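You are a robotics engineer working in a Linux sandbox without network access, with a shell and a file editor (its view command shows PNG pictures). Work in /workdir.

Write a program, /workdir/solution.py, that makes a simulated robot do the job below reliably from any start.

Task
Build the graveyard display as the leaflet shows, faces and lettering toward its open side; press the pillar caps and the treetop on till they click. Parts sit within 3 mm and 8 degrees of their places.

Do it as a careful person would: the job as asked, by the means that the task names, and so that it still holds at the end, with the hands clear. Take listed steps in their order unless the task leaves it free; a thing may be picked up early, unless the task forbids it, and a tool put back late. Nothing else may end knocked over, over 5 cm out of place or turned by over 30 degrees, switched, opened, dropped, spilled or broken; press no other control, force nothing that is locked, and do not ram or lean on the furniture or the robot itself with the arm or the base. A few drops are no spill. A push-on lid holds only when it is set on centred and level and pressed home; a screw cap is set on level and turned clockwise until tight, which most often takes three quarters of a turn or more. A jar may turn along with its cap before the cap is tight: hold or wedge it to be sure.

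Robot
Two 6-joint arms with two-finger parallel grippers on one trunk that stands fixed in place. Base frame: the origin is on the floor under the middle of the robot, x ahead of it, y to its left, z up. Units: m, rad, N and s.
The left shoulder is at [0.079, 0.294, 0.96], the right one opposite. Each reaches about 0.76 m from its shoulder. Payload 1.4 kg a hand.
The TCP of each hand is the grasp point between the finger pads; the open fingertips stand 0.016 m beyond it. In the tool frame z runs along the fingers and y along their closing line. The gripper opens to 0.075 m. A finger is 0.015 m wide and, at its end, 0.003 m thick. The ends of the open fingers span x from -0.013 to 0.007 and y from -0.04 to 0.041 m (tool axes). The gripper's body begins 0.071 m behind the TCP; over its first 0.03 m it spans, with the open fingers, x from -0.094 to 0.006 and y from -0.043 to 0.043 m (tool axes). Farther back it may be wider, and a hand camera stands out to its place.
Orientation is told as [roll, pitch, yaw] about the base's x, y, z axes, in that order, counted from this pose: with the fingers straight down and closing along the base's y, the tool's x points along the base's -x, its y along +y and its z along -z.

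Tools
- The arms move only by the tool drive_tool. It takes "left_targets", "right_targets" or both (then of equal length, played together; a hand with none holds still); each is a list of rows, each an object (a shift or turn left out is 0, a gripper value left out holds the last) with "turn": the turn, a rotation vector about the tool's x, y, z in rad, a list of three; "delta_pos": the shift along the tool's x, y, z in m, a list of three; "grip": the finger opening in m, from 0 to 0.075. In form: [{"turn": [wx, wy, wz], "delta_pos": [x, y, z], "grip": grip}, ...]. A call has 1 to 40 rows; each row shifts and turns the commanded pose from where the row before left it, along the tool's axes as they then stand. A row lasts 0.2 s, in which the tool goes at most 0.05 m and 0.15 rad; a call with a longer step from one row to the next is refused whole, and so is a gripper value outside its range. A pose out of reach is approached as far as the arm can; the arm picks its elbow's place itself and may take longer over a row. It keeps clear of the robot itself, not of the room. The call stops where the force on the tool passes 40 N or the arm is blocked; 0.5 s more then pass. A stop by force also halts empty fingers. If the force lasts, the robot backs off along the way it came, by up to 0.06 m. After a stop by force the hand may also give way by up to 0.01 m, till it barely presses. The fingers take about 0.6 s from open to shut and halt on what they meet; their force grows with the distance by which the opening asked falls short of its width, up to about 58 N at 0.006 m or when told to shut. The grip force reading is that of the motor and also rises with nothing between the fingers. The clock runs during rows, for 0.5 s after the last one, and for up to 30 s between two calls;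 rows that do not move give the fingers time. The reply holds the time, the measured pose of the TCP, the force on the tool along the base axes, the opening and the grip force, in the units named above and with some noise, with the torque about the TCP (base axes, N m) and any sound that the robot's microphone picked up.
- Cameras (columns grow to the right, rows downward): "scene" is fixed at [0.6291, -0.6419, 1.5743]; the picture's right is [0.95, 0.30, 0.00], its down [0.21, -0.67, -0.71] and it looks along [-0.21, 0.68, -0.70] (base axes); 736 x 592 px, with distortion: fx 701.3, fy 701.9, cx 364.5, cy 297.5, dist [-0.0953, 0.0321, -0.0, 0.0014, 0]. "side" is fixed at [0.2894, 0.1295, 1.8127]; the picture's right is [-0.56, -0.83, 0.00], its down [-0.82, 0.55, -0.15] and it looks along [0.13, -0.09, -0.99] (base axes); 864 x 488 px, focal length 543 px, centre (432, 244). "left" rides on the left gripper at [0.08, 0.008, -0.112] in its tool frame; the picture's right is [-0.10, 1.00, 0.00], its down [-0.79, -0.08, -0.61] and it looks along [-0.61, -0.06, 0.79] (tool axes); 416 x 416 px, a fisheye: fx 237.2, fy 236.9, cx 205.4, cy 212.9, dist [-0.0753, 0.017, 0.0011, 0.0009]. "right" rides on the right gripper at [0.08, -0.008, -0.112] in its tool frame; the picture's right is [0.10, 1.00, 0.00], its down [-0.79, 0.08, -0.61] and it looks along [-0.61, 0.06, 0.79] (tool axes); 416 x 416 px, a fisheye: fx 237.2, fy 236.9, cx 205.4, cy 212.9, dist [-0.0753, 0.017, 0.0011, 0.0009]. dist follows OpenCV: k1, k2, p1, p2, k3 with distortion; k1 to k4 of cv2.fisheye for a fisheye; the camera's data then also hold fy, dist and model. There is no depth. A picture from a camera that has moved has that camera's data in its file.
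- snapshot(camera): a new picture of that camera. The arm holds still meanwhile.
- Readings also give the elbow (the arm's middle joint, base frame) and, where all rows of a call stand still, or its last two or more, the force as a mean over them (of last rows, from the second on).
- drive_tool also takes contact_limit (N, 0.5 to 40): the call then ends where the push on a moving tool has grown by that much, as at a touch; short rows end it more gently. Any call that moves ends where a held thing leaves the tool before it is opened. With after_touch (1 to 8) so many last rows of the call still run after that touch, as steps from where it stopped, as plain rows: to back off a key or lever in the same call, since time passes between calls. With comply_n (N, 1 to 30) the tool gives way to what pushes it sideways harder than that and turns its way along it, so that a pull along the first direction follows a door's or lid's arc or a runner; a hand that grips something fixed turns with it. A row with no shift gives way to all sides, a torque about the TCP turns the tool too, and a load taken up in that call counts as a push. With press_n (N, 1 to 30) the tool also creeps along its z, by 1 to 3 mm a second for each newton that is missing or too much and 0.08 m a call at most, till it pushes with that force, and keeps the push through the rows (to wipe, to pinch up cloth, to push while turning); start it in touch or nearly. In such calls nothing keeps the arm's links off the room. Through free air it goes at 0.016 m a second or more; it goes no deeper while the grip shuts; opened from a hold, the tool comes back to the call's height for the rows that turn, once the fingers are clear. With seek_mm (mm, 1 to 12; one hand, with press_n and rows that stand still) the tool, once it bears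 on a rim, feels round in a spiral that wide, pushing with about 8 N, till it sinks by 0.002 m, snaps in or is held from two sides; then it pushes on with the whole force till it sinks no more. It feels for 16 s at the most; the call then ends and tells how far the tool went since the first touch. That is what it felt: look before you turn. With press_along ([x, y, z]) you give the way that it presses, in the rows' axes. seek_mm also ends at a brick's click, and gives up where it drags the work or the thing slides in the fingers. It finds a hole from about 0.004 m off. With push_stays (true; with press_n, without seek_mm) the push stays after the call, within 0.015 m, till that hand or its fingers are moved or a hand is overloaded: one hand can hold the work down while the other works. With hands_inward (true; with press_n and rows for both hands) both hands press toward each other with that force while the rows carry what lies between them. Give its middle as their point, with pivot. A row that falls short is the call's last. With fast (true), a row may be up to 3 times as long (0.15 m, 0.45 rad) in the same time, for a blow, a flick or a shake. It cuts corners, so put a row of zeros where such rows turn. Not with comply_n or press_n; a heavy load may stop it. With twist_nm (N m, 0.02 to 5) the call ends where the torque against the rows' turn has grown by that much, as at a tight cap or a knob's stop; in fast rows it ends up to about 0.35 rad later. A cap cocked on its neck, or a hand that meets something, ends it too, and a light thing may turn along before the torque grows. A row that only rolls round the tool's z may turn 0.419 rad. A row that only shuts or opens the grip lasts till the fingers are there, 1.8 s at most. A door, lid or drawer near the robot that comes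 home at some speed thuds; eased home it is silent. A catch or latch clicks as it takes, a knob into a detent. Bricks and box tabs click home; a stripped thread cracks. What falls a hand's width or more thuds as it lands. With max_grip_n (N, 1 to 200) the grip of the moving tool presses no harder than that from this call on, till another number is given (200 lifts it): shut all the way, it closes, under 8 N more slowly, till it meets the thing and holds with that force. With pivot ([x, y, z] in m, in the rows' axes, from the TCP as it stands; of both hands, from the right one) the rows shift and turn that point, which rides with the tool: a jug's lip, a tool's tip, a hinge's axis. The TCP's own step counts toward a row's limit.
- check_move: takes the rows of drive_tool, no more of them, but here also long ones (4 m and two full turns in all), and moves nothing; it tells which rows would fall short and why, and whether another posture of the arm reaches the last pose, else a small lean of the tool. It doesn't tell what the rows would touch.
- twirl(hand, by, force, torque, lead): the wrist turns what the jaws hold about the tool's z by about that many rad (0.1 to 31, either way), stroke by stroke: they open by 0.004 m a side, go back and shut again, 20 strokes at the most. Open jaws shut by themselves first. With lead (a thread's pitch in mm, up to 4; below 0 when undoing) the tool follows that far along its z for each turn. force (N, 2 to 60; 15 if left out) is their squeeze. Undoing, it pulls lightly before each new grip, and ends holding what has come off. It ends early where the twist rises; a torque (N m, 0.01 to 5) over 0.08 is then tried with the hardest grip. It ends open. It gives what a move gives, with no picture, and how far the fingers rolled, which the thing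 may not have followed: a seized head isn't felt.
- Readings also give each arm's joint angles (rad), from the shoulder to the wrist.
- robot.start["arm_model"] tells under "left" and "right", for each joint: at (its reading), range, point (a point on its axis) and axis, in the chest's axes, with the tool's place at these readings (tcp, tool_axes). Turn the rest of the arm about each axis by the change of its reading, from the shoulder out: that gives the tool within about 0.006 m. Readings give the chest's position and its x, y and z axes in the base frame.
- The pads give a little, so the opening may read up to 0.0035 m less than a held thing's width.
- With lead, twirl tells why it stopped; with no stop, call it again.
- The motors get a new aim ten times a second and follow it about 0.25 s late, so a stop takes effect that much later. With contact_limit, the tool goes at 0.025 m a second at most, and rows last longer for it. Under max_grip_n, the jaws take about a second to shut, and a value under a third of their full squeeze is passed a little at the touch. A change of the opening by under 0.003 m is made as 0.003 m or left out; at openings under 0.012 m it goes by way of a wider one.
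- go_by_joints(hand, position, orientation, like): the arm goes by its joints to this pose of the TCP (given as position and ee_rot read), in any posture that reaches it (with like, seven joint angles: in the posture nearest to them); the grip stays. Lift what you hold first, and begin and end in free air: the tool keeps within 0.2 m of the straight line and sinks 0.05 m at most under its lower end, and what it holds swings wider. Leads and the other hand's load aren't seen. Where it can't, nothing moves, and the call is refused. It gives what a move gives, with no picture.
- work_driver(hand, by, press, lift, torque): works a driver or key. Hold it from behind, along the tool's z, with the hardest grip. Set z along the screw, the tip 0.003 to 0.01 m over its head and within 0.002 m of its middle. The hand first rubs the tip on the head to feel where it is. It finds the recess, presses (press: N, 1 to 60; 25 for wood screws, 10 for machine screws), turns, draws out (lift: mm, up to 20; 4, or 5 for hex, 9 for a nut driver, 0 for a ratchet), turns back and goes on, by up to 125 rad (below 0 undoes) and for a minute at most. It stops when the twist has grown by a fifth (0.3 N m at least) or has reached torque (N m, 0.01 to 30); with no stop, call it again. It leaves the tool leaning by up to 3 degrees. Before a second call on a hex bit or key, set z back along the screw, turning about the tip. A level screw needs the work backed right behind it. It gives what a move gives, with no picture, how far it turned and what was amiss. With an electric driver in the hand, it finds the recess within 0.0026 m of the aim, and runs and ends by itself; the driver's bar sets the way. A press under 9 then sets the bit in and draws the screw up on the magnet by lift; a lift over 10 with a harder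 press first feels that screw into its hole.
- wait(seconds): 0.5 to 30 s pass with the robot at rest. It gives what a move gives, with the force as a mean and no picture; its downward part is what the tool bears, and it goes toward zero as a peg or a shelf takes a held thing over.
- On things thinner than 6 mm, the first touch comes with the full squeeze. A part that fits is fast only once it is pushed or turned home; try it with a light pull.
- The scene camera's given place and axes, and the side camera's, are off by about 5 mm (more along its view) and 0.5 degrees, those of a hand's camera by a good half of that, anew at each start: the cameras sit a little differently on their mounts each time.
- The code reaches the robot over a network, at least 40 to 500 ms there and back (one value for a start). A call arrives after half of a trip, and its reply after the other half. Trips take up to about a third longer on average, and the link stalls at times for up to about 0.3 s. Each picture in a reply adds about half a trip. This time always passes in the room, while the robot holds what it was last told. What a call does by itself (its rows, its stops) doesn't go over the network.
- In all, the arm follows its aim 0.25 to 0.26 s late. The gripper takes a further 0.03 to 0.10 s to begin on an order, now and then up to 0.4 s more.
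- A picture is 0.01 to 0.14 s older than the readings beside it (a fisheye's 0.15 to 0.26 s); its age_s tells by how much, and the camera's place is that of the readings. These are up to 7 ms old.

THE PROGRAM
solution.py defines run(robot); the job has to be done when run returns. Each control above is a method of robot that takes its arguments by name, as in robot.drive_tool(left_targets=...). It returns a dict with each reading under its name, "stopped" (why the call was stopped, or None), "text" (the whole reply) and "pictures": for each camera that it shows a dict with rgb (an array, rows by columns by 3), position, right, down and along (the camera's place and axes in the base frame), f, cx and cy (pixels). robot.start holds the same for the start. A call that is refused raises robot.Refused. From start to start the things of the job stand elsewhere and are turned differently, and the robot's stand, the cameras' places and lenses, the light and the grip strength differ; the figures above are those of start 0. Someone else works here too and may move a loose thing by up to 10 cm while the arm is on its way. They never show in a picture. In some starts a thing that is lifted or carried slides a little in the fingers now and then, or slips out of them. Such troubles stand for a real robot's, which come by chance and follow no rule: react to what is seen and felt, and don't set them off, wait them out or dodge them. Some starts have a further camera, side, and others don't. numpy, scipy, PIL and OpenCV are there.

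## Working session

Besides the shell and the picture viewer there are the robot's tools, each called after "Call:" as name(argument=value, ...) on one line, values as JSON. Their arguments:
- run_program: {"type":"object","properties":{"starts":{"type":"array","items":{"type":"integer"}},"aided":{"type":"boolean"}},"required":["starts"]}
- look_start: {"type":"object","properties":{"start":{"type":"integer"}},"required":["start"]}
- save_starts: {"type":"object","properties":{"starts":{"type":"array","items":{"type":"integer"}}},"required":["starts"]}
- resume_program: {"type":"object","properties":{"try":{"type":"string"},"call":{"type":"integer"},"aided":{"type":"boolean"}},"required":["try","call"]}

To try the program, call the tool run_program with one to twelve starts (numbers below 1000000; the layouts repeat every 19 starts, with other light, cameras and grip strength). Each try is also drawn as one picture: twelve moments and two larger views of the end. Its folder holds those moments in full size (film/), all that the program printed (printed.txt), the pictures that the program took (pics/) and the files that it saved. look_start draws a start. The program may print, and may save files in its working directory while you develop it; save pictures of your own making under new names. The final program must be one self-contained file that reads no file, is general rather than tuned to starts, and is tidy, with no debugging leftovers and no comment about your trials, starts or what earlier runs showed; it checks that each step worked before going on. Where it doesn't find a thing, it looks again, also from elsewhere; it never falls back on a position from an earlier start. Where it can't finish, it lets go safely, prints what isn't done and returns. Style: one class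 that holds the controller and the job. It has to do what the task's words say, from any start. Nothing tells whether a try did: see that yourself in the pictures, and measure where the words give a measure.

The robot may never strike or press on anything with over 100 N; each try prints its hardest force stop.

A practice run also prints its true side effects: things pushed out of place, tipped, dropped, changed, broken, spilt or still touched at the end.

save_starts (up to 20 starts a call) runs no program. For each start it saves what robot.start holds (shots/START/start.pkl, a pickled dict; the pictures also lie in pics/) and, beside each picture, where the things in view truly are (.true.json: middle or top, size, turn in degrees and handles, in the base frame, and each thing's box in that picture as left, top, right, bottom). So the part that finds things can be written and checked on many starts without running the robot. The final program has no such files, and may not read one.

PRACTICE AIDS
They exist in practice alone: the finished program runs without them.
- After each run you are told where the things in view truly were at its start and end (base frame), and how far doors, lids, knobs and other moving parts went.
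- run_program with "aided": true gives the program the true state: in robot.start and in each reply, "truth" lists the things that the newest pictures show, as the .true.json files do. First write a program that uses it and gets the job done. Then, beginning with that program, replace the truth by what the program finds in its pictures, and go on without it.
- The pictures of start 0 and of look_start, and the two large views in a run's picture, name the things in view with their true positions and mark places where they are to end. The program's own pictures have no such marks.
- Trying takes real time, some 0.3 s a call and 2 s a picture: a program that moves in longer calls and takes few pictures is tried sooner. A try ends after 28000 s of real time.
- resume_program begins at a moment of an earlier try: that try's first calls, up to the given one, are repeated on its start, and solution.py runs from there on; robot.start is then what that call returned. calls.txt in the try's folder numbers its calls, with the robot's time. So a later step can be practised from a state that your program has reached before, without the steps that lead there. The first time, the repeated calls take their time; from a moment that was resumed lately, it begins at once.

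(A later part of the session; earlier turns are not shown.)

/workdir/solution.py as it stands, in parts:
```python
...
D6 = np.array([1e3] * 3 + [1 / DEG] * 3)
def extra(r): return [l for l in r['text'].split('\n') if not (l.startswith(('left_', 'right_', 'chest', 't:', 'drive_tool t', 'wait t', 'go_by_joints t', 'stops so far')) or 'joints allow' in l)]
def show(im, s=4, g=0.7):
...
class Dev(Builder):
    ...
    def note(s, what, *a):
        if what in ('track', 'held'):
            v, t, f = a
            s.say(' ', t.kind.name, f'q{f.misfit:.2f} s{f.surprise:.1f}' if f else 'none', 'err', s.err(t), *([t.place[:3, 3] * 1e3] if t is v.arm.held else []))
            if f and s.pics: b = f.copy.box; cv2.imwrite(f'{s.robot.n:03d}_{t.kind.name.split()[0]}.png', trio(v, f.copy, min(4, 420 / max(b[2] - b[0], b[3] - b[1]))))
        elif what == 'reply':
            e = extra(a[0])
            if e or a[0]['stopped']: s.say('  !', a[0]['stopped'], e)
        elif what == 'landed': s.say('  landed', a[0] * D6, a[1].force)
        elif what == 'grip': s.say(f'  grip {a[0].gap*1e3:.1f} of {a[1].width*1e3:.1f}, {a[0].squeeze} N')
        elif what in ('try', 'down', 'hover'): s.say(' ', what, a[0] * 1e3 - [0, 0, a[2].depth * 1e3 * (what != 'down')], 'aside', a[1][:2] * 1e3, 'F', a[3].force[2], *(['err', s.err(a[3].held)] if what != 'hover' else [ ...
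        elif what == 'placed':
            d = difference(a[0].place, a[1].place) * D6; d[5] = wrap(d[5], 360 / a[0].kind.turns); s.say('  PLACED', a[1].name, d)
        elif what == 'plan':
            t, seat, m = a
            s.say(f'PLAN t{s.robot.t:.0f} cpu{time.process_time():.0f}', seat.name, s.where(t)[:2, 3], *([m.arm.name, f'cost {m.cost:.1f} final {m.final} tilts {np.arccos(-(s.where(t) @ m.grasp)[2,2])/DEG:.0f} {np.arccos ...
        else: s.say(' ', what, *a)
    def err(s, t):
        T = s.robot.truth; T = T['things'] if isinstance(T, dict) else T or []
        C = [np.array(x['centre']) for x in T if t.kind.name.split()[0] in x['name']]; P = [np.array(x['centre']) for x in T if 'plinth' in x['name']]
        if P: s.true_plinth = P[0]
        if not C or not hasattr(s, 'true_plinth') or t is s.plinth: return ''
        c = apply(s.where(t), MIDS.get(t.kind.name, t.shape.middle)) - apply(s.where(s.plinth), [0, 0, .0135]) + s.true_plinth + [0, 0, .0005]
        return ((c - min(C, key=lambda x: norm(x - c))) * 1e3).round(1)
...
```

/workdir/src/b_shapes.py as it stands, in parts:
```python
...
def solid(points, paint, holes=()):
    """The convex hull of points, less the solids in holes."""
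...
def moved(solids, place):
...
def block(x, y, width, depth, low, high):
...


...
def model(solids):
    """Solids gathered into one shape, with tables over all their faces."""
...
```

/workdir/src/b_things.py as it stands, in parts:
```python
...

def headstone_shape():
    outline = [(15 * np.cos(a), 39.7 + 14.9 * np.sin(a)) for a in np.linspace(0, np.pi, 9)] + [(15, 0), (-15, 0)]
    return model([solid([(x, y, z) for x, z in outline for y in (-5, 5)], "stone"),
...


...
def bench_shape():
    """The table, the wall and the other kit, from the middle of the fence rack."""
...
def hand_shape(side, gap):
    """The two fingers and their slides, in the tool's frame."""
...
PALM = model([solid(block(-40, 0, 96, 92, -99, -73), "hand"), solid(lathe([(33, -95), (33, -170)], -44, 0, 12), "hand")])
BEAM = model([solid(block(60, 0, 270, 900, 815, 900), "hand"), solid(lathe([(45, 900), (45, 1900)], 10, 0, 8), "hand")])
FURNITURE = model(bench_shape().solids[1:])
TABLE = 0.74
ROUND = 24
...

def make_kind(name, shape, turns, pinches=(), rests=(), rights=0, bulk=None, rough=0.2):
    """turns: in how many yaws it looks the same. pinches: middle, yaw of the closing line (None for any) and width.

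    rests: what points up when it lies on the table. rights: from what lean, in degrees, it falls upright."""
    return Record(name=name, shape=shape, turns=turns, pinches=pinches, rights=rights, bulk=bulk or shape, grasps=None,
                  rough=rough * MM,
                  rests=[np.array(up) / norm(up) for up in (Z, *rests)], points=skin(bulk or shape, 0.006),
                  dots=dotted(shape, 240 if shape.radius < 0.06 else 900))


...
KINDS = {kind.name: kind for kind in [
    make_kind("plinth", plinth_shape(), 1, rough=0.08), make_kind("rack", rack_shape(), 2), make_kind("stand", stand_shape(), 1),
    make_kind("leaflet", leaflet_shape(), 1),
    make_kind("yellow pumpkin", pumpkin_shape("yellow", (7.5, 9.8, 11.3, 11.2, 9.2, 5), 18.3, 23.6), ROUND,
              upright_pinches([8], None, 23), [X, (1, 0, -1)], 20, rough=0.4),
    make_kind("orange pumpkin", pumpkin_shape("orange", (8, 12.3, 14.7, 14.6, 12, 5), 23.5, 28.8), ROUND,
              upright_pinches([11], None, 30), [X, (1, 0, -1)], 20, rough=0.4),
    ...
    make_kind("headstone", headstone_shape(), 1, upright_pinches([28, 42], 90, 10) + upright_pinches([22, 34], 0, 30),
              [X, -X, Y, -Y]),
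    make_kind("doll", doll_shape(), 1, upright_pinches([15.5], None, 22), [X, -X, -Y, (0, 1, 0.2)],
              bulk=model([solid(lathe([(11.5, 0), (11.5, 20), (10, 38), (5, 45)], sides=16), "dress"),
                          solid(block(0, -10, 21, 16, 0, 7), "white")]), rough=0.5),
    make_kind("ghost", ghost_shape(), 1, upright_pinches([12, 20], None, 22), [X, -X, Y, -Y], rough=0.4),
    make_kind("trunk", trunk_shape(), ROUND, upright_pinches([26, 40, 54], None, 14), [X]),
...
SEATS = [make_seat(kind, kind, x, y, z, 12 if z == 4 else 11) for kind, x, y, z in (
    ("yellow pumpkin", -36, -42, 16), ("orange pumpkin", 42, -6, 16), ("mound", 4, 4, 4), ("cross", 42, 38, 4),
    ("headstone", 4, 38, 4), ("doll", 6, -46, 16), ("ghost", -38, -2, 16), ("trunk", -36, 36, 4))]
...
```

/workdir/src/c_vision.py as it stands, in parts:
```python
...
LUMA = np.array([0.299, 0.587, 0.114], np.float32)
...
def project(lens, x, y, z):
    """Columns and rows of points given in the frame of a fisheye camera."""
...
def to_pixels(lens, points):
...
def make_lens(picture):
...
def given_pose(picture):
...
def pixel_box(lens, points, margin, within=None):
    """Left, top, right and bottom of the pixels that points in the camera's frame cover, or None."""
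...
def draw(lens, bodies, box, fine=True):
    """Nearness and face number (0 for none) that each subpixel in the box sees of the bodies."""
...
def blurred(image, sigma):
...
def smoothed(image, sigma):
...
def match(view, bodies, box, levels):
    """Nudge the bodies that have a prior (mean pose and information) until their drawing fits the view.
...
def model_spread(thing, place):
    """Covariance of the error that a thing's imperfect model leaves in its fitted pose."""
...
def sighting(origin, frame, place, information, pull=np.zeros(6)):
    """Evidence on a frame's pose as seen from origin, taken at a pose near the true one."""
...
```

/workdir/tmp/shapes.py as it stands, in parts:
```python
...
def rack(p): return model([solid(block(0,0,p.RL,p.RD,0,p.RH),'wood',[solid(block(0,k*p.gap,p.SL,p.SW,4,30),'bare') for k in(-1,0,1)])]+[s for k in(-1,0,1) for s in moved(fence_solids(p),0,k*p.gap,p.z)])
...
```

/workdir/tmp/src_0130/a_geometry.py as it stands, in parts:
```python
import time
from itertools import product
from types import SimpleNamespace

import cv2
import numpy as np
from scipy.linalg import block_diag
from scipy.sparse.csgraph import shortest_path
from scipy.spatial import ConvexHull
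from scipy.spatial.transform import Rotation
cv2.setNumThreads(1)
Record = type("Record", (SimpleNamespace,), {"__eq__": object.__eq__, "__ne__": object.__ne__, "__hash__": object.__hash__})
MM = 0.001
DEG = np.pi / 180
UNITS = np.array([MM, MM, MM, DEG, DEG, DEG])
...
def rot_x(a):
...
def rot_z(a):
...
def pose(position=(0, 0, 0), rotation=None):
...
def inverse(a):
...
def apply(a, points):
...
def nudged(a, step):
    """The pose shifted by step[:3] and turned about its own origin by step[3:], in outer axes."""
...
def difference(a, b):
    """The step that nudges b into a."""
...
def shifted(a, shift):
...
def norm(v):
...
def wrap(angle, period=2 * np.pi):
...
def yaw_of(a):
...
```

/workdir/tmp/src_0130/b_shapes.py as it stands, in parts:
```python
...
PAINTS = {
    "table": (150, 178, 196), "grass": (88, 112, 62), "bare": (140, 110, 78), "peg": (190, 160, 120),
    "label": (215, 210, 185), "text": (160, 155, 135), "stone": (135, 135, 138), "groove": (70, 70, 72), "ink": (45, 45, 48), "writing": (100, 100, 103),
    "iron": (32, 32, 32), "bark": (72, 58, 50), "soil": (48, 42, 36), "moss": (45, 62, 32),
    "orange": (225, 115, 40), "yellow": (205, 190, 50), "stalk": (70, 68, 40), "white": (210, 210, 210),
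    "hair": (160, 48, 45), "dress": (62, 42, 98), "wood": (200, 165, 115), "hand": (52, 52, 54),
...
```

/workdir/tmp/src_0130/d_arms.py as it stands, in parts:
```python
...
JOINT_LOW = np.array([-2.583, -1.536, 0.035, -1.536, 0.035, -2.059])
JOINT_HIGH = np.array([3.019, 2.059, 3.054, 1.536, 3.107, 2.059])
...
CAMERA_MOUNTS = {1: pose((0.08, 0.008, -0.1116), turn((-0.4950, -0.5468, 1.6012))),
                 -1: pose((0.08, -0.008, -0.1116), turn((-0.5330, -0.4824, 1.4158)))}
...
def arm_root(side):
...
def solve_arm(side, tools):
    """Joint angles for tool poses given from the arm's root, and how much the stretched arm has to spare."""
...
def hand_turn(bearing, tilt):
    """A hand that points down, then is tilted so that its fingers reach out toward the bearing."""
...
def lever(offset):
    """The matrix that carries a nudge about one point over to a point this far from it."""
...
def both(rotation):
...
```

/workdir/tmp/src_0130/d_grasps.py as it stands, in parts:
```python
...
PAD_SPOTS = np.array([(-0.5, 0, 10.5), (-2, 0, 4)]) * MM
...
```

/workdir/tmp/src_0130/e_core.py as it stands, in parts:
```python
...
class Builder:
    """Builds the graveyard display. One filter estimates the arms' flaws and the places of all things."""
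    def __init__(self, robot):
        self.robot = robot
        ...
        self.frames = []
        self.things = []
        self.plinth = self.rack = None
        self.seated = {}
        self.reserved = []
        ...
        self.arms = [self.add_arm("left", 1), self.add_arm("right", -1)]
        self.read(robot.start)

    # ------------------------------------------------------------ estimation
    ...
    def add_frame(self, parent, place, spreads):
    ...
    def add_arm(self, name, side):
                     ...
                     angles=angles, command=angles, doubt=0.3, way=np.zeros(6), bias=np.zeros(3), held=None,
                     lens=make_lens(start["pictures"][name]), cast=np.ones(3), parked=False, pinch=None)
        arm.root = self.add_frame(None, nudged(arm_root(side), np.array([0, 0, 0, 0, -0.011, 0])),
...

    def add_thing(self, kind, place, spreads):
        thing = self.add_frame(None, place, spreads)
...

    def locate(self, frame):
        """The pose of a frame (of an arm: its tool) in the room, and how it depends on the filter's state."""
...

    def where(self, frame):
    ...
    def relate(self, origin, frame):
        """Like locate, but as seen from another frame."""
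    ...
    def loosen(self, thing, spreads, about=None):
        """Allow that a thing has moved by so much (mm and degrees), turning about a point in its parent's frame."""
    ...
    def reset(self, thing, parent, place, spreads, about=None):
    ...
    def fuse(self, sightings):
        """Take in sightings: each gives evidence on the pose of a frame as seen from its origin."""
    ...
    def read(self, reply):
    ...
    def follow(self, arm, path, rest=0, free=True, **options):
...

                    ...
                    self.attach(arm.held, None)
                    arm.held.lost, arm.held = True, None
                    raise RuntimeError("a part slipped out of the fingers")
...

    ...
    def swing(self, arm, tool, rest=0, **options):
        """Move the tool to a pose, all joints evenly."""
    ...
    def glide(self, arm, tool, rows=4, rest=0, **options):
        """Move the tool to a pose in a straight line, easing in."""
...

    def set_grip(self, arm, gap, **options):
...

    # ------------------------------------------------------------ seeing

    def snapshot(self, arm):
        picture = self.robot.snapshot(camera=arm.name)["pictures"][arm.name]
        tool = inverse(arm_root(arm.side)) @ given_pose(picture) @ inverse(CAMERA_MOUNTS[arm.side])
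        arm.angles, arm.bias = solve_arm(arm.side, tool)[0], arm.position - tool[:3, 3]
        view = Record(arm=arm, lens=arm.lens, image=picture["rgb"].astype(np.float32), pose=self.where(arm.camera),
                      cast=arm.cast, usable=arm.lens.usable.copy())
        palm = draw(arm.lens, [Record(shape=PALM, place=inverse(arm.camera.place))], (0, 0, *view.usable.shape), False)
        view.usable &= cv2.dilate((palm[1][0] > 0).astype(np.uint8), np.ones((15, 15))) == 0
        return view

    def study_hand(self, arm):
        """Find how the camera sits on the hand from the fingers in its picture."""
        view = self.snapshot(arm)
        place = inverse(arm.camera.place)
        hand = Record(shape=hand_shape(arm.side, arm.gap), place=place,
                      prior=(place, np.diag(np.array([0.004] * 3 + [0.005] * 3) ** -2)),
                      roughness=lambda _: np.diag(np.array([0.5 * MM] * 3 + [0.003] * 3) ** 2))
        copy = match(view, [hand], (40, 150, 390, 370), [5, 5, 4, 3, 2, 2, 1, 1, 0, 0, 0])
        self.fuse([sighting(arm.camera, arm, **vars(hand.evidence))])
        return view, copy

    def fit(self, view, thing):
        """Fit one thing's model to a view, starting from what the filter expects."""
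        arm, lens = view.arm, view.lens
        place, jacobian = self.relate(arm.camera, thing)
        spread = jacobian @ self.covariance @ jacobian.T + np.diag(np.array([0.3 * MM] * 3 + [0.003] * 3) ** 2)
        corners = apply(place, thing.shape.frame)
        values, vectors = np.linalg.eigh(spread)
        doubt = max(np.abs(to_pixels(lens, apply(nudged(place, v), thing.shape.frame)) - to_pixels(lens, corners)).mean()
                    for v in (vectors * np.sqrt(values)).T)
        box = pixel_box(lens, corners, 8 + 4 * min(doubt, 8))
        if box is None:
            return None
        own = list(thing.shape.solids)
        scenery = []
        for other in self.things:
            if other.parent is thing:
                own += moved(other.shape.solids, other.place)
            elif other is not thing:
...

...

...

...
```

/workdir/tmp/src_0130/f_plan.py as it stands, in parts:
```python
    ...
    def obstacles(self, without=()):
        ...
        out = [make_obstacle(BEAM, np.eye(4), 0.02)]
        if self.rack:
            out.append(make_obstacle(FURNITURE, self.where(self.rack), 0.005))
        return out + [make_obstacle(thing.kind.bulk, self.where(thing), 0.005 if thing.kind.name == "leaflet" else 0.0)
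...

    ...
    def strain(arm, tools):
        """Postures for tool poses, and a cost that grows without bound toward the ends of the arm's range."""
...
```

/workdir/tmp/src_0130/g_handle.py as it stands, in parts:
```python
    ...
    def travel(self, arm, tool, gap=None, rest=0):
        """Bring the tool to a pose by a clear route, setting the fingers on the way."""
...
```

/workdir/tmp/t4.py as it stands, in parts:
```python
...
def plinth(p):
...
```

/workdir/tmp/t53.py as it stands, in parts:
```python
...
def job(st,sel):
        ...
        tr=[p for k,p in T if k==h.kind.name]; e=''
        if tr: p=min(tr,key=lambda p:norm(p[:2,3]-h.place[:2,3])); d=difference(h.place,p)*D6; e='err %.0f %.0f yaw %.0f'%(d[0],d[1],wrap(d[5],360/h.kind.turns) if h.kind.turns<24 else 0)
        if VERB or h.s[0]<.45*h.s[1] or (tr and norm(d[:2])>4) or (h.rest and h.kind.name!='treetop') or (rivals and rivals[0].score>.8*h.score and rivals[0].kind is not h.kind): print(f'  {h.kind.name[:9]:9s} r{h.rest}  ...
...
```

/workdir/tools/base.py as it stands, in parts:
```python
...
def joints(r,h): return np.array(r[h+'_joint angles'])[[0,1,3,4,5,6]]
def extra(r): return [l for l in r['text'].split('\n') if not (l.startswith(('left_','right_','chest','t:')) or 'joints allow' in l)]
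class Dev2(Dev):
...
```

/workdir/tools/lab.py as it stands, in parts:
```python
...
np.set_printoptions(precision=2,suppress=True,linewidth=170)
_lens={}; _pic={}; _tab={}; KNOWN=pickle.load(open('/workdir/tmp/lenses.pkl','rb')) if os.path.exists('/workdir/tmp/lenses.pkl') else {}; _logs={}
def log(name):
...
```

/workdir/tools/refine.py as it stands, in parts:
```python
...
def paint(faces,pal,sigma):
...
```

```bash
cd /workdir; cat > src/c_vision2.py <<'E'
# ---------------------------------------------------------------- telling things by their paint and outline

HUE_SPREADS = (np.hypot(0.018, 0.23 * np.linalg.norm(PAINT_TONES[:, 1:], axis=1))
               + 0.09 * np.maximum(-PAINT_TONES[:, 0] - 0.7, 0))
MARKS = np.array([paint in ("text", "groove", "ink", "writing", "iron", "bark") for paint in PAINTS], np.float32)
PLAIN = np.array([paint in ("table", "wood", "label") for paint in PAINTS], np.float32)


def tones_of(image):
    logs = np.log(blurred(image, 0.9) + 4)
    return np.stack([np.log(blurred(image @ LUMA, 0.6) + 4), logs[..., 0] - logs[..., 1], logs[..., 2] - logs[..., 1]], -1)


def table_tone(image, usable):
    """The tone of the table's top: the bluest of the large bright patches in a view of it."""
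    tones = tones_of(image)[usable]
    tones = tones[tones[:, 0] > np.percentile(tones[:, 0], 35)]
    tone = tones[np.argsort(tones[:, 2] - tones[:, 1])[int(0.93 * len(tones))]]
    for _ in range(5):
        tone = np.median(tones[np.linalg.norm(tones[:, 1:] - tone[1:], axis=1) < 0.04], 0)
    return tone


def paint_colours(table):
    """The colours of all paints in a camera that gives the table this tone."""
    tones = PAINT_TONES + table
    colours = np.exp(np.c_[tones[:, 1], np.zeros(len(tones)), tones[:, 2]])
    return colours * (np.exp(tones[:, 0]) / (colours @ LUMA))[:, None] - 4


def traits_of(image, table):
    """For each pixel: its tone less that of the table nearby, how much it looks like part of a thin dark mark,
    and how far an edge may have smeared its hue."""
    tones = tones_of(image) - table
    light = np.ascontiguousarray(tones[..., 0])
    dip = np.clip((cv2.morphologyEx(light, cv2.MORPH_BLACKHAT, np.ones((9, 9))) - 0.1) / 0.25, 0, 1)
    edge = blurred(cv2.morphologyEx(light, cv2.MORPH_GRADIENT, np.ones((3, 3))), 1.0)
    bare = ((np.hypot(tones[..., 1], tones[..., 2]) < 0.03) & (edge < 0.15) & (light > -1)).astype(np.float32)
    tones[..., 0] -= smoothed(light * bare, 14) / (smoothed(bare, 14) + 0.02)
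    return np.dstack([tones, dip, 0.2 * np.maximum(edge - 0.08, 0)]).reshape(-1, 5)


def likeness(traits, paints, rise=1.0):
    """How well pixels agree with paints on faces that look upward by rise: from 0 to 1."""
    off = traits[..., :3] - PAINT_TONES[paints]
    light = off[..., 0] - 0.27 * (rise - 1)
    distance = ((light * np.where(light > 0, 4.5, 2.4 + 4 * PLAIN[paints])) ** 2
                + (off[..., 1] ** 2 + off[..., 2] ** 2) / (HUE_SPREADS[paints] ** 2 + traits[..., 4] ** 2))
    alike = 1 / (1 + (distance / 6) ** 2)
    return alike + traits[..., 3] * (MARKS[paints] * (1 - alike) - PLAIN[paints] * alike)


def expect(view, bodies):
    """Note in a view how near the bodies are at each pixel, and how well they or the table account for it."""
    nearness, faces = draw(view.lens, bodies, (0, 0, view.lens.width, view.lens.height), False)
    paints = np.concatenate([[CLUTTER]] + [body.shape.paints for body in bodies])[faces.ravel()]
    rises = np.concatenate([[1]] + [body.shape.normals @ (view.pose @ body.place)[2, :3] for body in bodies])
    known = np.flatnonzero((paints > 0) & (paints < CLUTTER))
    fitting = np.where(paints >= CLUTTER, np.float32(0.75), np.float32(0))
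    fitting[known] = likeness(view.traits[known], paints[known], rises[faces.ravel()[known]])
    view.explained = np.maximum(fitting, view.bare)
    view.nearness = np.where(view.usable, nearness[0], np.float32(1e3)).ravel()


def glimpse(view, points):
    """The pixel numbers of points (x, y and z tables in the camera's frame), their distances, and which are in sight."""
    columns, rows = project(view.lens, *points)
    distances = np.sqrt(points[0] ** 2 + points[1] ** 2 + points[2] ** 2)
    inside = (columns > 0) & (columns < view.lens.width - 1) & (rows > 0) & (rows < view.lens.height - 1)
    pixels = np.where(inside, (rows + 0.5).astype(np.int32) * view.lens.width + (columns + 0.5).astype(np.int32), 0)
    return pixels, distances, inside & ((distances - 5 * MM) * view.nearness[pixels] < 1)


def support(views, dots, places):
    """For each pose of a shape: how many pixels it accounts for better than the known scene does, less those
    that it accounts for worse; how many it covers; and how many of these have its paint."""
    if len(places) * len(dots.paints) > 2e5:
        return np.hstack([support(views, dots, half) for half in np.array_split(places, 2)])
    totals = np.zeros((3, len(places)))
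    rises = places[:, 2, :3].astype(np.float32) @ (dots.normals / np.linalg.norm(dots.normals, axis=0))
    for view in views:
        seen = np.moveaxis((inverse(view.pose) @ places)[:, :3], 1, 0).astype(np.float32)
        points = seen[..., :3] @ dots.points + seen[..., 3:]
        facing = -np.sum(points * (seen[..., :3] @ dots.normals), 0)
        owners, numbers = np.nonzero(facing > 0)
        pixels, distances, clear = glimpse(view, points[:, owners, numbers])
        owners, numbers, pixels = owners[clear], numbers[clear], pixels[clear]
        areas = facing[owners, numbers] * view.lens.fx ** 2 / distances[clear] ** 3
        alike = likeness(view.traits[pixels], dots.paints[numbers], rises[owners, numbers])
        alike = np.where(dots.paints[numbers] >= CLUTTER, 0.75 * (1 - view.bare[pixels]), alike)
        explained = view.explained[pixels]
        for total, share in zip(totals, (alike - explained - 0.3 * (1 - alike) * (1 - explained), 1, alike)):
            total += np.bincount(owners, areas * share, len(places))
    return totals


def climb(views, dots, places, spread, chance, tries=14, rounds=8):
    """Move each pose to where the views support it best, by shrinking random steps about the shape's middle.

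    The first steps are random mixtures of the rows of spread."""
    for scale in np.geomspace(1, 0.15, rounds):
        steps = scale * chance.normal(size=(len(places), tries, len(spread))) @ spread
        steps[:, 0] = 0
        turns = Rotation.from_rotvec(steps[..., 3:].reshape(-1, 3)).as_matrix().reshape(len(places), tries, 3, 3)
        trials = np.repeat(places[:, None], tries, 1)
        trials[..., :3, :3] = turns @ trials[..., :3, :3]
        trials[..., :3, 3] += steps[..., :3] + (places[:, None, :3, :3] - trials[..., :3, :3]) @ dots.middle
        gains = support(views, dots, trials.reshape(-1, 4, 4))[0].reshape(len(places), tries)
        places = trials[np.arange(len(places)), gains.argmax(1)]
    return places


def sliding(shift, spin):
    """Steps on a level floor, of so many mm and degrees."""
    return np.diag(np.array([shift, shift, 0, 0, 0, spin]) * UNITS)[[0, 1, 5]]


def face_evidence(view, kind, places):
    """For each pose of a thing: how much the view speaks for the marks of its face being where that pose has them."""
    evidence = np.zeros(len(places))
    seen = np.moveaxis((inverse(view.pose) @ places)[:, :3], 1, 0)
    for marks, plain, normal, contrast in kind.face:
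        points = seen[..., :3] @ (np.r_[marks, plain].T * MM) + seen[..., 3:]
        pixels, distances, clear = glimpse(view, points)
        light = view.traits[pixels, 0]
        darker = np.median(light[:, len(marks):], 1) - light[:, :len(marks)].mean(1)
        facing = -np.sum(points[..., 0] * (seen[..., :3] @ normal), 0) / distances[:, 0]
        weight = clear.all(1) * np.clip(2 * facing - 0.4, 0, 1) * np.minimum(0.22 / distances[:, 0], 1) ** 2
        evidence += weight * np.clip(darker / contrast - 0.5, -0.5, 1) / len(kind.face)
    return evidence


E
python - <<'E'
s=open('src/a_geometry.py').read()
s=s.replace("from types import SimpleNamespace\n","from types import SimpleNamespace as Record\n")
s=s[:s.index('Record = type(')]+s[s.index('MM = 0.001'):]
s=s.replace("from scipy.linalg import block_diag\n","from scipy.linalg import block_diag\nfrom scipy.ndimage import maximum_filter\n").replace("import time\n","from collections import Counter\n")
open('src/a_geometry.py','w').write(s)
s=open('src/e_core.py').read()
s=s[:s.index("    # ------------------------------------------------------------ seeing")]
s=s.replace("cast=np.ones(3), parked","table=None, parked")
s+='''    # ------------------------------------------------------------ seeing

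    def snapshot(self, arm):
        picture = self.robot.snapshot(camera=arm.name)["pictures"][arm.name]
        tool = inverse(arm_root(arm.side)) @ given_pose(picture) @ inverse(CAMERA_MOUNTS[arm.side])
        arm.angles, arm.bias = solve_arm(arm.side, tool)[0], arm.position - tool[:3, 3]
        view = self.blank_view(arm, self.where(arm.camera), arm.gap + 1.2 * MM * bool(arm.held))
        view.image = picture["rgb"].astype(np.float32)
        if arm.table is None:
            arm.table = table_tone(view.image, view.usable)
        view.table, view.traits = arm.table, traits_of(view.image, arm.table)
        view.bare = likeness(view.traits, 0).astype(np.float32)
        return view

    @staticmethod
    def blank_view(arm, camera, gap):
        lens, tool = arm.lens, inverse(arm.camera.place)
        palm = draw(lens, [Record(shape=PALM, place=tool)], (0, 0, lens.width, lens.height), False)[1][0]
        return Record(arm=arm, lens=lens, pose=camera, hand=Record(shape=hand_shape(arm.side, gap), place=tool, prior=None),
                      usable=lens.usable & (cv2.dilate((palm > 0).astype(np.uint8), np.ones((15, 15))) == 0))

    def scene(self, view, without=()):
        """The hand and all known bodies, in the camera's frame."""
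        bodies = [(thing.shape, self.where(thing)) for thing in self.things if not thing.lost and thing not in without]
        bodies += [(BEAM, np.eye(4))] + ([(OPEN_TABLE, np.eye(4))] if self.rack.lost else [(BENCH, self.where(self.rack))])
        return [view.hand] + [Record(shape=shape, place=inverse(view.pose) @ place) for shape, place in bodies]

    def study_hand(self, view):
        """Find how the camera sits on the hand from the fingers in its picture."""
        arm, place = view.arm, view.hand.place
        hand = Record(shape=view.hand.shape, place=place, prior=(place, np.diag(np.array([0.004] * 3 + [0.005] * 3) ** -2)),
                      roughness=lambda _: np.diag(np.array([0.5 * MM] * 3 + [0.003] * 3) ** 2))
        match(view, [hand], (40, 150, 390, 370), [5, 5, 4, 3, 2, 2, 1, 1, 0, 0, 0])
        self.fuse([sighting(arm.camera, arm, **vars(hand.evidence))])
        view.hand.place = inverse(arm.camera.place)

    def fit(self, view, thing):
        """Fit one thing's model to a view, starting from what the filter expects."""
        arm, lens = view.arm, view.lens
        expected, jacobian = self.relate(arm.camera, thing)
        spread = jacobian @ self.covariance @ jacobian.T + np.diag(np.array([0.3 * MM] * 3 + [0.003] * 3) ** 2)
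        values, vectors = np.linalg.eigh(spread)
        steps, place = (vectors * np.sqrt(values)).T, expected
        doubt = max(np.abs(to_pixels(lens, apply(nudged(place, step), thing.shape.frame))
                           - to_pixels(lens, apply(place, thing.shape.frame))).mean() for step in steps)
        if doubt > 3.5:
            steps = steps @ (both(view.pose[:3, :3]) @ lever(place[:3, :3] @ thing.shape.middle)).T
            place = inverse(view.pose) @ climb([view], thing.kind.dots, (view.pose @ place)[None], steps, self.chance, 90)[0]
            doubt = 2 + 0.05 * doubt
        box = pixel_box(lens, apply(place, thing.shape.frame), 8 + 4 * doubt)
        if box is None:
            return None
        own, scenery = list(thing.shape.solids), []
        for other in self.things:
            if other.parent is thing and not other.lost:
                own += moved(other.shape.solids, other.place)
            elif other is not thing and not other.lost:
                seen = inverse(view.pose) @ self.where(other)
                if pixel_box(lens, apply(seen, other.shape.frame), 0, box):
                    scenery += moved(other.shape.solids, seen)
        body = Record(shape=model(moved(own, np.eye(4))), place=place, prior=(expected, np.linalg.inv(2 * spread)),
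                      roughness=lambda place: model_spread(thing, place))
        bodies = [body, view.hand] + ([Record(shape=model(scenery), place=np.eye(4), prior=None)] if scenery else [])
        copy = match(view, bodies, box, [level for level in (6, 4, 4, 3, 2, 2, 1.5) if level < 2.5 * doubt] + [1, 0.5, 0, 0])
        mine = (copy.spread.get(1, 0) > 0.3) & view.usable[box[1]:box[3], box[0]:box[2]]
        if mine.sum() < 30:
            return None
        found = sighting(arm.camera, thing, **vars(body.evidence))
        gain, covered, _ = support([view], thing.kind.dots, (view.pose @ body.place)[None])[:, 0]
        step = difference(body.place, expected)
        found.copy, found.backing = copy, gain / (covered + 1)
        found.misfit = float(np.mean(np.log1p(copy.misfit[mine] / 6)))
        found.surprise = float(np.sqrt(step @ np.linalg.solve(spread, step)))
        return found

    def track(self, view, thing, slack, about=None):
        """Update a thing's pose from a view, allowing for a move by the slack if need be. Tells whether it is there."""
        view.pose = self.where(view.arm.camera)
        expect(view, self.scene(view, self.parts + [thing]))
        found = self.fit(view, thing)
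        if found and (found.misfit > 0.8 or found.surprise > 4.5 or found.backing < -0.1):
            self.loosen(thing, slack, about)
            found = self.fit(view, thing)
        self.note("track", view, thing, found)
        if found and found.misfit < 0.9 and found.backing > -0.1:
            self.fuse([found])
            view.pose = self.where(view.arm.camera)
            return True
        return False

    def in_sight(self, view, thing):
        """How many pixels of a thing the view should show, as last expected."""
        return 0 if thing.lost else support([view], thing.kind.dots, self.where(thing)[None])[1, 0]

    def notice_gaps(self, view):
        """Count parts as lost if the view shows the bare ground in their places."""
        expect(view, self.scene(view, self.parts))
        for thing in self.parts:
            if not thing.lost and thing is not view.arm.held:
                gain, covered, _ = support([view], thing.kind.dots, self.where(thing)[None])[:, 0]
                if gain < -0.62 * covered - 15:
                    self.note("gap", thing, gain, covered)
                    self.lose(thing)

    def lose(self, thing):
        thing.lost, thing.faced = True, False
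        self.seated = {name: other for name, other in self.seated.items() if other is not thing}

    def note(self, *what):
        pass

'''
s=s.replace('''        self.things = []
        self.plinth = self.rack = None
''','')
s=s.replace('''        self.read(robot.start)
''','''        self.things = [self.add_thing(KINDS[name]) for name in ("rack", "stand", "leaflet", "plinth")]
        self.rack, self.stand, self.leaflet, self.plinth = self.things
        self.parts = [self.add_thing(seat.kind) for seat in SEATS]
        self.things += self.parts
        self.read(robot.start)
''')
a=s.index("    def add_thing("); b=s.index("    def locate(")
s=s[:a]+'''    def add_thing(self, kind):
        thing = self.add_frame(None, np.eye(4), np.zeros(6))
        thing.kind, thing.shape, thing.lost, thing.faced = kind, kind.shape, True, False
        return thing

'''+s[b:]
s=s.replace("arm.held.lost, arm.held = True, None","self.lose(arm.held)\n                    arm.held = None")
open('src/e_core.py','w').write(s)
s=open('src/b_things.py').read()
s=s.replace("FURNITURE = model(bench_shape().solids[1:])\n","BENCH = bench_shape()\nFURNITURE = model(bench_shape().solids[1:])\nOPEN_TABLE = model([solid(block(700, 0, 1000, 2000, 710, 740), \"table\")])\n")
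s=s.replace("bulk=None, rough=0.2):","bulk=None, rough=0.2, face=()):").replace("rough=rough * MM,\n","rough=rough * MM, face=face,\n")
s=s.replace('''    rests: what points up when it lies on the table. rights: from what lean, in degrees, it falls upright."""''','''    rests: what points up when it lies on the table. rights: from what lean, in degrees, it falls upright.
    face: marks that tell its front, as dark spots, plain spots beside them, their normal and their contrast."""''')
s=s.replace('''              [X, -X, Y, -Y]),
    make_kind("doll"''','''              [X, -X, Y, -Y], face=[([(x, -5, z) for x in np.arange(-9, 10, 1.5) for z in (38.5, 41, 43.5)],
                                     [(x, -5, z) for x in np.arange(-8, 9, 2) for z in (21, 24, 47.5)], -Y, 0.16)]),
    make_kind("doll"''')
s=s.replace("[X, -X, Y, -Y], rough=0.4),",'''[X, -X, Y, -Y], rough=0.4,
              face=[([(x, y, z)], [(0.9 * x, 0.9 * y, z + 4.5), (x, y, z - 4.5), (x - 3.8, y + 1, z), (x + 3.8, y + 1, z)],
                     np.array([x, y, 2]) / norm([x, y, 2]), 0.6)
                    for x, y, z in ((-3.85, -8.9, 28.9), (3.85, -8.9, 28.9), (0, -10.3, 21.9))]),''')
open('src/b_things.py','w').write(s)
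s=open('src/f_plan.py').read()
s=s.replace("        if self.rack:\n","        if not self.rack.lost:\n")
open('src/f_plan.py','w').write(s)
E
cat > tools/dev.py <<'E'


# ======================= dev harness
import pickle, os, time, resource
np.set_printoptions(precision=2, suppress=True, linewidth=200)
D6 = np.array([1e3] * 3 + [1 / DEG] * 3)
def extra(r): return [l for l in r['text'].split('\n') if not (l.startswith(('left_', 'right_', 'chest', 't:', 'drive_tool t', 'wait t', 'go_by_joints t', 'stops so far')) or 'joints allow' in l)]
def show(im, s=4, g=0.7):
    im = (255 * (np.clip(im, 0, 255) / 255.) ** g).astype(np.uint8)[::-1, ::-1, ::-1]
    return cv2.resize(im, None, fx=s, fy=s, interpolation=cv2.INTER_CUBIC if s >= 1 else cv2.INTER_AREA)
def trio(v, c, s=3):
    b = c.box; return np.hstack([show(v.image[b[1]:b[3], b[0]:b[2]], s), show(c.painting, s), show(128 + 3 * c.error * v.usable[b[1]:b[3], b[0]:b[2], None], s, 1)])
class Tap:
    def __init__(s, robot): s.r = robot; s.start = robot.start; s.Refused = robot.Refused; s.n = 0; s.truth = robot.start.get('truth'); s.t = 0; s.pic = None
    def __getattr__(s, name):
        f = getattr(s.r, name)
        def g(**k):
            r = f(**k); s.n += 1; s.t = r.get('t', s.t)
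            if r.get('truth'): s.truth = r['truth']
            if name == 'snapshot': s.pic = r['pictures'][k['camera']]
            return r
        return g
NAMES = {'plinth': 'plinth', 'yellow': 'yellow pumpkin', 'orange': 'orange pumpkin', 'mound': 'mound', 'cross': 'cross', 'headstone': 'headstone', 'doll': 'doll', 'ghost': 'ghost', 'trunk': 'trunk', 'pillar': 'pillar', 'fence': 'fence'}
def truths(T):
    T = T['things'] if isinstance(T, dict) else T
    return [([v for k, v in NAMES.items() if k in t['name']][0], pose([*t['centre'][:2], t['centre'][2] - t['size'][2] / 2], rot_z(t['yaw'] * DEG))) for t in T]
MIDS = {'yellow pumpkin': (0, 0, .012), 'orange pumpkin': (0, 0, .0145), 'doll': (0, -.0025, .0225), 'ghost': (0, 0, .0195)}
def f1(a): return '[' + ' '.join('%.1f' % x for x in np.ravel(a)) + ']'
class Dev(Builder):
    pics = True
    def __init__(s, robot): Builder.__init__(s, Tap(robot))
    def put(s, k, T, sp): t = [t for t in s.all(k) if t.lost][0]; s.reset(t, None, T, sp); t.faced = True; return t
    def from_truth(s):
        for k, T in truths(s.robot.truth):
            T[2, 3] = TABLE + (.004 if k in ('fence', 'cross', 'trunk') else 0)
            if k == 'doll': T = T @ pose((0, .0025, 0))
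            s.put(k, T, [2, 2, .1, .06, .06, 1] if k != 'plinth' else [1, 1, .01, .01, .01, .6])
        f = s.all('fence'); P = np.mean([t.place for t in f], 0); P = pose([*P[:2, 3], TABLE], f[0].place[:3, :3] @ rot_z(np.pi * (f[0].place[1, 0] > 0))); s.put('rack', P, [2, 2, .1, .06, .06, 1])
        s.put('stand', P @ pose((.3885, .003, 0)), [2, 2, .1, .06, .06, 1]); s.put('leaflet', P @ pose((.19, .105, 0)), [1] * 6)
    def all(s, k): return [t for t in s.things if t.kind.name == k]
    def say(s, *a): print(s.robot.n, *a)
    def bearing(s, arm, p): d = np.asarray(p)[:2] - arm_root(arm.side)[:2, 3]; return np.arctan2(d[1], d[0])
    def park0(s, arm): s.swing(arm, pose([.28, .45 * arm.side, .98], hand_turn(0, .26))); arm.parked = True
    def note(s, what, *a):
        if what == 'track':
            v, t, f = a
            s.say(' ', t.kind.name, f'q{f.misfit:.2f} s{f.surprise:.1f} b{f.backing:.2f}' if f else 'none', s.err(t), *(['held', f1(t.place[:3, 3] * 1e3)] if t is v.arm.held else []))
            if f and s.pics: b = f.copy.box; cv2.imwrite(f'{s.robot.n:03d}_{t.kind.name.split()[0]}.png', trio(v, f.copy, min(3, 300 / max(b[2] - b[0], b[3] - b[1]))))
        elif what == 'reply':
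            e = extra(a[0])
            if e or a[0]['stopped']: s.say('  !', a[0]['stopped'], e)
        elif what == 'gap': s.say('GAP', a[0].kind.name, f1(s.where(a[0])[:3, 3] * 1e3), f'{a[1]:.0f}/{a[2]:.0f}')
        elif what == 'landed': s.say('  landed', f1(a[0] * D6), f1(a[1].force))
        elif what == 'grip': s.say(f'  grip {a[0].gap*1e3:.1f} of {a[1].width*1e3:.1f}, {a[0].squeeze} N')
        elif what in ('try', 'down', 'hover'): s.say(' ', what, f1(a[0] * 1e3 - [0, 0, a[2].depth * 1e3 * (what != 'down')]), 'aside', f1(a[1][:2] * 1e3), 'F', a[3].force[2])
        elif what == 'placed':
            d = difference(s.relate(s.plinth, a[0])[0], a[1].place) * D6; d[5] = wrap(d[5], 360 / a[0].kind.turns); s.say('PLACED', a[1].name, f1(d), *a[2:])
        elif what == 'found': s.say('FOUND', a[0].kind.name, f1(s.where(a[0])[:3, 3] * 1e3), 'up', f1(s.where(a[0])[2, :3]), 'yaw %.0f' % (yaw_of(s.where(a[0])) / DEG), f1(a[1]), s.err(a[0]))
        elif what == 'plan':
            t, name, m = a
            s.say(f'PLAN t{s.robot.t:.0f} cpu{time.process_time():.0f}', name, f1(s.where(t)[:2, 3] * 1e3), *([m.arm.name, f'cost {m.cost:.1f} final {m.final} tilts {np.arccos(-(s.where(t) @ m.grasp)[2,2])/DEG:.0f} {np.arccos(-m.tool[2,2])/DEG:.0f} w{m.width*1e3:.0f} z{apply(m.held,m.spot)[2]*1e3:.0f} lean {m.leaning}'] if m else ['NONE']))
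        elif what == 'keep': s.keep(a[0])
        else: s.say(what.upper() if what in ('trouble', 'drag', 'faced', 'audit') else '  ' + what, *[f1(x) if isinstance(x, np.ndarray) else '%.2f' % x if isinstance(x, float) else x for x in a])
    def err(s, t):
        T = s.robot.truth; T = T['things'] if isinstance(T, dict) else T or []
        C = [np.array(x['centre']) for x in T if t.kind.name.split()[0] in x['name']]; P = [np.array(x['centre']) for x in T if 'plinth' in x['name']]
        if P: s.true_plinth = P[0]
        if not C or not hasattr(s, 'true_plinth') or t is s.plinth: return ''
        c = apply(s.where(t), MIDS.get(t.kind.name, t.shape.middle)) - apply(s.where(s.plinth), [0, 0, .0135]) + s.true_plinth + [0, 0, .0005]
        return 'err' + f1((c - min(C, key=lambda x: norm(x - c))) * 1e3)
    def calibrate(s, arm):
        c = s.plinth.place[:3, 3]; a = s.bearing(arm, c); first = True
        for da, t, back, z, roll in ((0, 25, .22, .97, 0), (0, 20, .1, .93, 0), (45, 10, .06, .88, 10), (-45, 10, .06, .88, -10), (-20, 40, .12, .87, 15), (20, 35, .12, .88, -15), (0, 0, .06, .86, 0)):
            b = a + da * DEG; T = pose([c[0] - back * np.cos(b), c[1] - back * np.sin(b), z], hand_turn(b, t * DEG) @ rot_x(roll * DEG))
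            q, spare = solve_arm(arm.side, inverse(arm.root.place) @ T)
            if spare < .015 or min((q - JOINT_LOW).min(), (JOINT_HIGH - q).min()) < .1: continue
            s.swing(arm, T, 3); v = s.snapshot(arm)
            if first: s.study_hand(v); first = False
            s.track(v, s.plinth, (30, 30, 0, 0, 0, 5))
        arm.parked = False
        s.say('flaws', arm.flaws[6:12] * 1e3, 'mount', difference(arm.camera.place, CAMERA_MOUNTS[arm.side]) * D6)
    def keep(s, tag):
        shared = {id(s.robot): ('robot', 0), **{id(k): ('kind', n) for n, k in KINDS.items()}, **{id(k.shape): ('shape', n) for n, k in KINDS.items()}, **{id(a.lens): ('lens', a.name) for a in s.arms}}
        with open(f'state_{s.robot.n:04d}.pkl', 'wb') as f:
            P = pickle.Pickler(f); P.persistent_id = lambda o: shared.get(id(o)); P.dump((s.robot.n, s.__dict__))
def restored(cls, robot, path):
    s = cls.__new__(cls); U = pickle.Unpickler(open(path, 'rb')); run = os.path.dirname(path); tap = Tap(robot); L = {}
    def load(k):
        if k[0] == 'lens':
            if k[1] not in L: L[k[1]] = make_lens(pickle.load(open(run + '/lenses.pkl', 'rb'))[k[1]])
            return L[k[1]]
        return tap if k[0] == 'robot' else KINDS[k[1]] if k[0] == 'kind' else KINDS[k[1]].shape
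    U.persistent_load = load; tap.n, d = U.load(); s.__dict__.update(d)
    if robot.start.get('t'): __import__('shutil').copy(run + '/lenses.pkl', 'lenses.pkl')
    return s
def begin(robot):
    pickle.dump({c: robot.start['pictures'][c] for c in ('left', 'right')}, open('lenses.pkl', 'wb')); return Dev(robot)
E
cat > tmp/e13.py <<'E'
def run(robot):
    s=begin(robot); s.from_truth(); L,R=s.arms
    for t in s.parts:
        if t.lost: s.reset(t,None,pose((2,2,0)),[1]*6)
    s.park0(R); s.calibrate(L); s.keep('cal')
    F=sorted(s.all('fence'),key=lambda t:t.place[0,3])
    def truth():
        s.snapshot(L); s.say('truth',[(np.round(x['centre'],3).tolist(),np.round(x['size'],3).tolist()) for x in s.robot.truth if 'fence' in x['name']])
    # lengthwise pinch on the near fence
    for t,tilt,n in ((F[0],30,3),):
        def tool(): 
            P=s.where(t); yaw=90*DEG if (P[:3,:3]@Y)[0]>0 else -90*DEG
            return P@pose((0,0,.0405),hand_turn(yaw,tilt*DEG))@pose((.001,0,-.0115))
        gap=(n*9.83-3.3)*MM
        s.travel(L,tool()@pose(-Z*.04),gap,3); v=s.snapshot(L); s.track(v,s.rack,(5,5,0,0,0,3)); s.track(v,t,(3,2,1,3,1,2))
        T=tool(); s.glide(L,T@pose(-Z*.02),2); s.glide(L,T,6,3,free=False); s.note('landed',difference(s.where(L),T),L); s.snapshot(L)
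        s.set_grip(L,0); s.say('gap',L.gap,L.squeeze); s.glide(L,shifted(s.where(L),Z*.03),5,3); s.say('gap',L.gap,L.force); truth()
        s.glide(L,shifted(T,Z*.002),6,3); s.say(L.force); s.set_grip(L,gap); s.glide(L,s.where(L)@pose(-Z*.045),4,3); truth()
    s.keep('a')
    # leaned pinch on the far fence
    for t,lean in ((F[2],32),):
        def tool():
            P=s.where(t); sg=1 if (P[:3,:3]@Y)[0]>0 else -1
            C=[P@pose((0,0,.036),rot_x(sg*lean*DEG)@hand_turn(b,tl*DEG))@pose(-PAD_SPOTS[0]) for b in (0,np.pi) for tl in (0,)]
            return C[s.strain(L,np.array(C))[1].argmin()]
        s.travel(L,tool()@pose(-Z*.04),.024,3); v=s.snapshot(L); s.track(v,s.rack,(5,5,0,0,0,3)); s.track(v,t,(3,2,1,3,1,2))
        T=tool(); s.glide(L,T@pose(-Z*.02),2); s.glide(L,T,6,3,free=False); s.note('landed',difference(s.where(L),T),L); s.snapshot(L)
        s.set_grip(L,0,max_grip_n=6); s.say('gap',L.gap,L.squeeze); s.note('landed',difference(s.where(L),T),L); truth()
        for k in range(3):
            s.glide(L,shifted(T,Z*.008*(k+1)),3,2,free=False); s.say('gap',L.gap,L.squeeze); s.note('landed',difference(s.where(L),T),L); truth()
        s.set_grip(L,0,max_grip_n=200); s.say('gap',L.gap,L.squeeze); s.glide(L,shifted(T,Z*.06),3,3,free=False); truth()
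    print('\n'*3000)
E
tools/mk.sh tmp/e13.py
```

```text
(no output)
```

Call:
run_program(starts=[0], aided=true)

```text
start 0: the program ran to its end; ended at 59 s after 41 calls; force stops 0; side effects: yard fence is still touched; picture: runs/032_start0/film.png
truly, at the start (base frame, m): display plinth middle [0.567, 0.063, 0.753], turned -90.0 degrees; stone pillar middle [0.355, 0.227, 0.772], turned 8.0 degrees; stone pillar middle [0.445, 0.305, 0.772], turned 159.0 degrees; stone pillar middle [0.509, 0.186, 0.772], turned 110.0 degrees; stone pillar middle [0.401, 0.273, 0.772], turned 6.0 degrees; fence panel middle [0.635, 0.255, 0.766], turned -90.0 degrees; fence panel middle [0.597, 0.255, 0.766], turned -90.0 degrees; fence panel middle [0.559, 0.255, 0.766], turned -90.0 degrees; headstone middle [0.524, -0.148, 0.767], turned -7.0 degrees; stone cross middle [0.6, -0.141, 0.773], turned -90.0 degrees; tree trunk middle [0.6, -0.195, 0.78], turned -90.0 degrees; moss mound middle [0.517, -0.09, 0.753], turned -38.0 degrees; orange model pumpkin middle [0.456, -0.201, 0.755], turned -29.0 degrees; yellow model pumpkin middle [0.404, 0.213, 0.752], turned -120.0 degrees; model ghost middle [0.388, -0.084, 0.76], turned -57.0 degrees; tiny doll middle [0.715, -0.146, 0.762], turned -45.0 degrees
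truly, at the end (base frame, m): display plinth middle [0.567, 0.063, 0.753], turned -90.0 degrees; stone pillar middle [0.355, 0.227, 0.772], turned 8.0 degrees; stone pillar middle [0.445, 0.305, 0.772], turned 159.0 degrees; stone pillar middle [0.509, 0.186, 0.772], turned 110.0 degrees; stone pillar middle [0.401, 0.273, 0.772], turned 6.0 degrees; fence panel middle [0.628, 0.253, 0.778], turned -88.0 degrees; fence panel middle [0.597, 0.255, 0.766], turned -90.0 degrees; fence panel middle [0.562, 0.255, 0.766], turned -90.0 degrees; headstone middle [0.524, -0.148, 0.767], turned -7.0 degrees; stone cross middle [0.6, -0.141, 0.773], turned -90.0 degrees; tree trunk middle [0.6, -0.195, 0.78], turned -90.0 degrees; moss mound middle [0.517, -0.09, 0.753], turned -38.0 degrees; orange model pumpkin middle [0.456, -0.201, 0.755], turned -29.0 degrees; yellow model pumpkin middle [0.404, 0.213, 0.752], turned -120.0 degrees; model ghost middle [0.388, -0.084, 0.76], turned -57.0 degrees; tiny doll middle [0.715, -0.146, 0.762], turned -45.0 degrees
```

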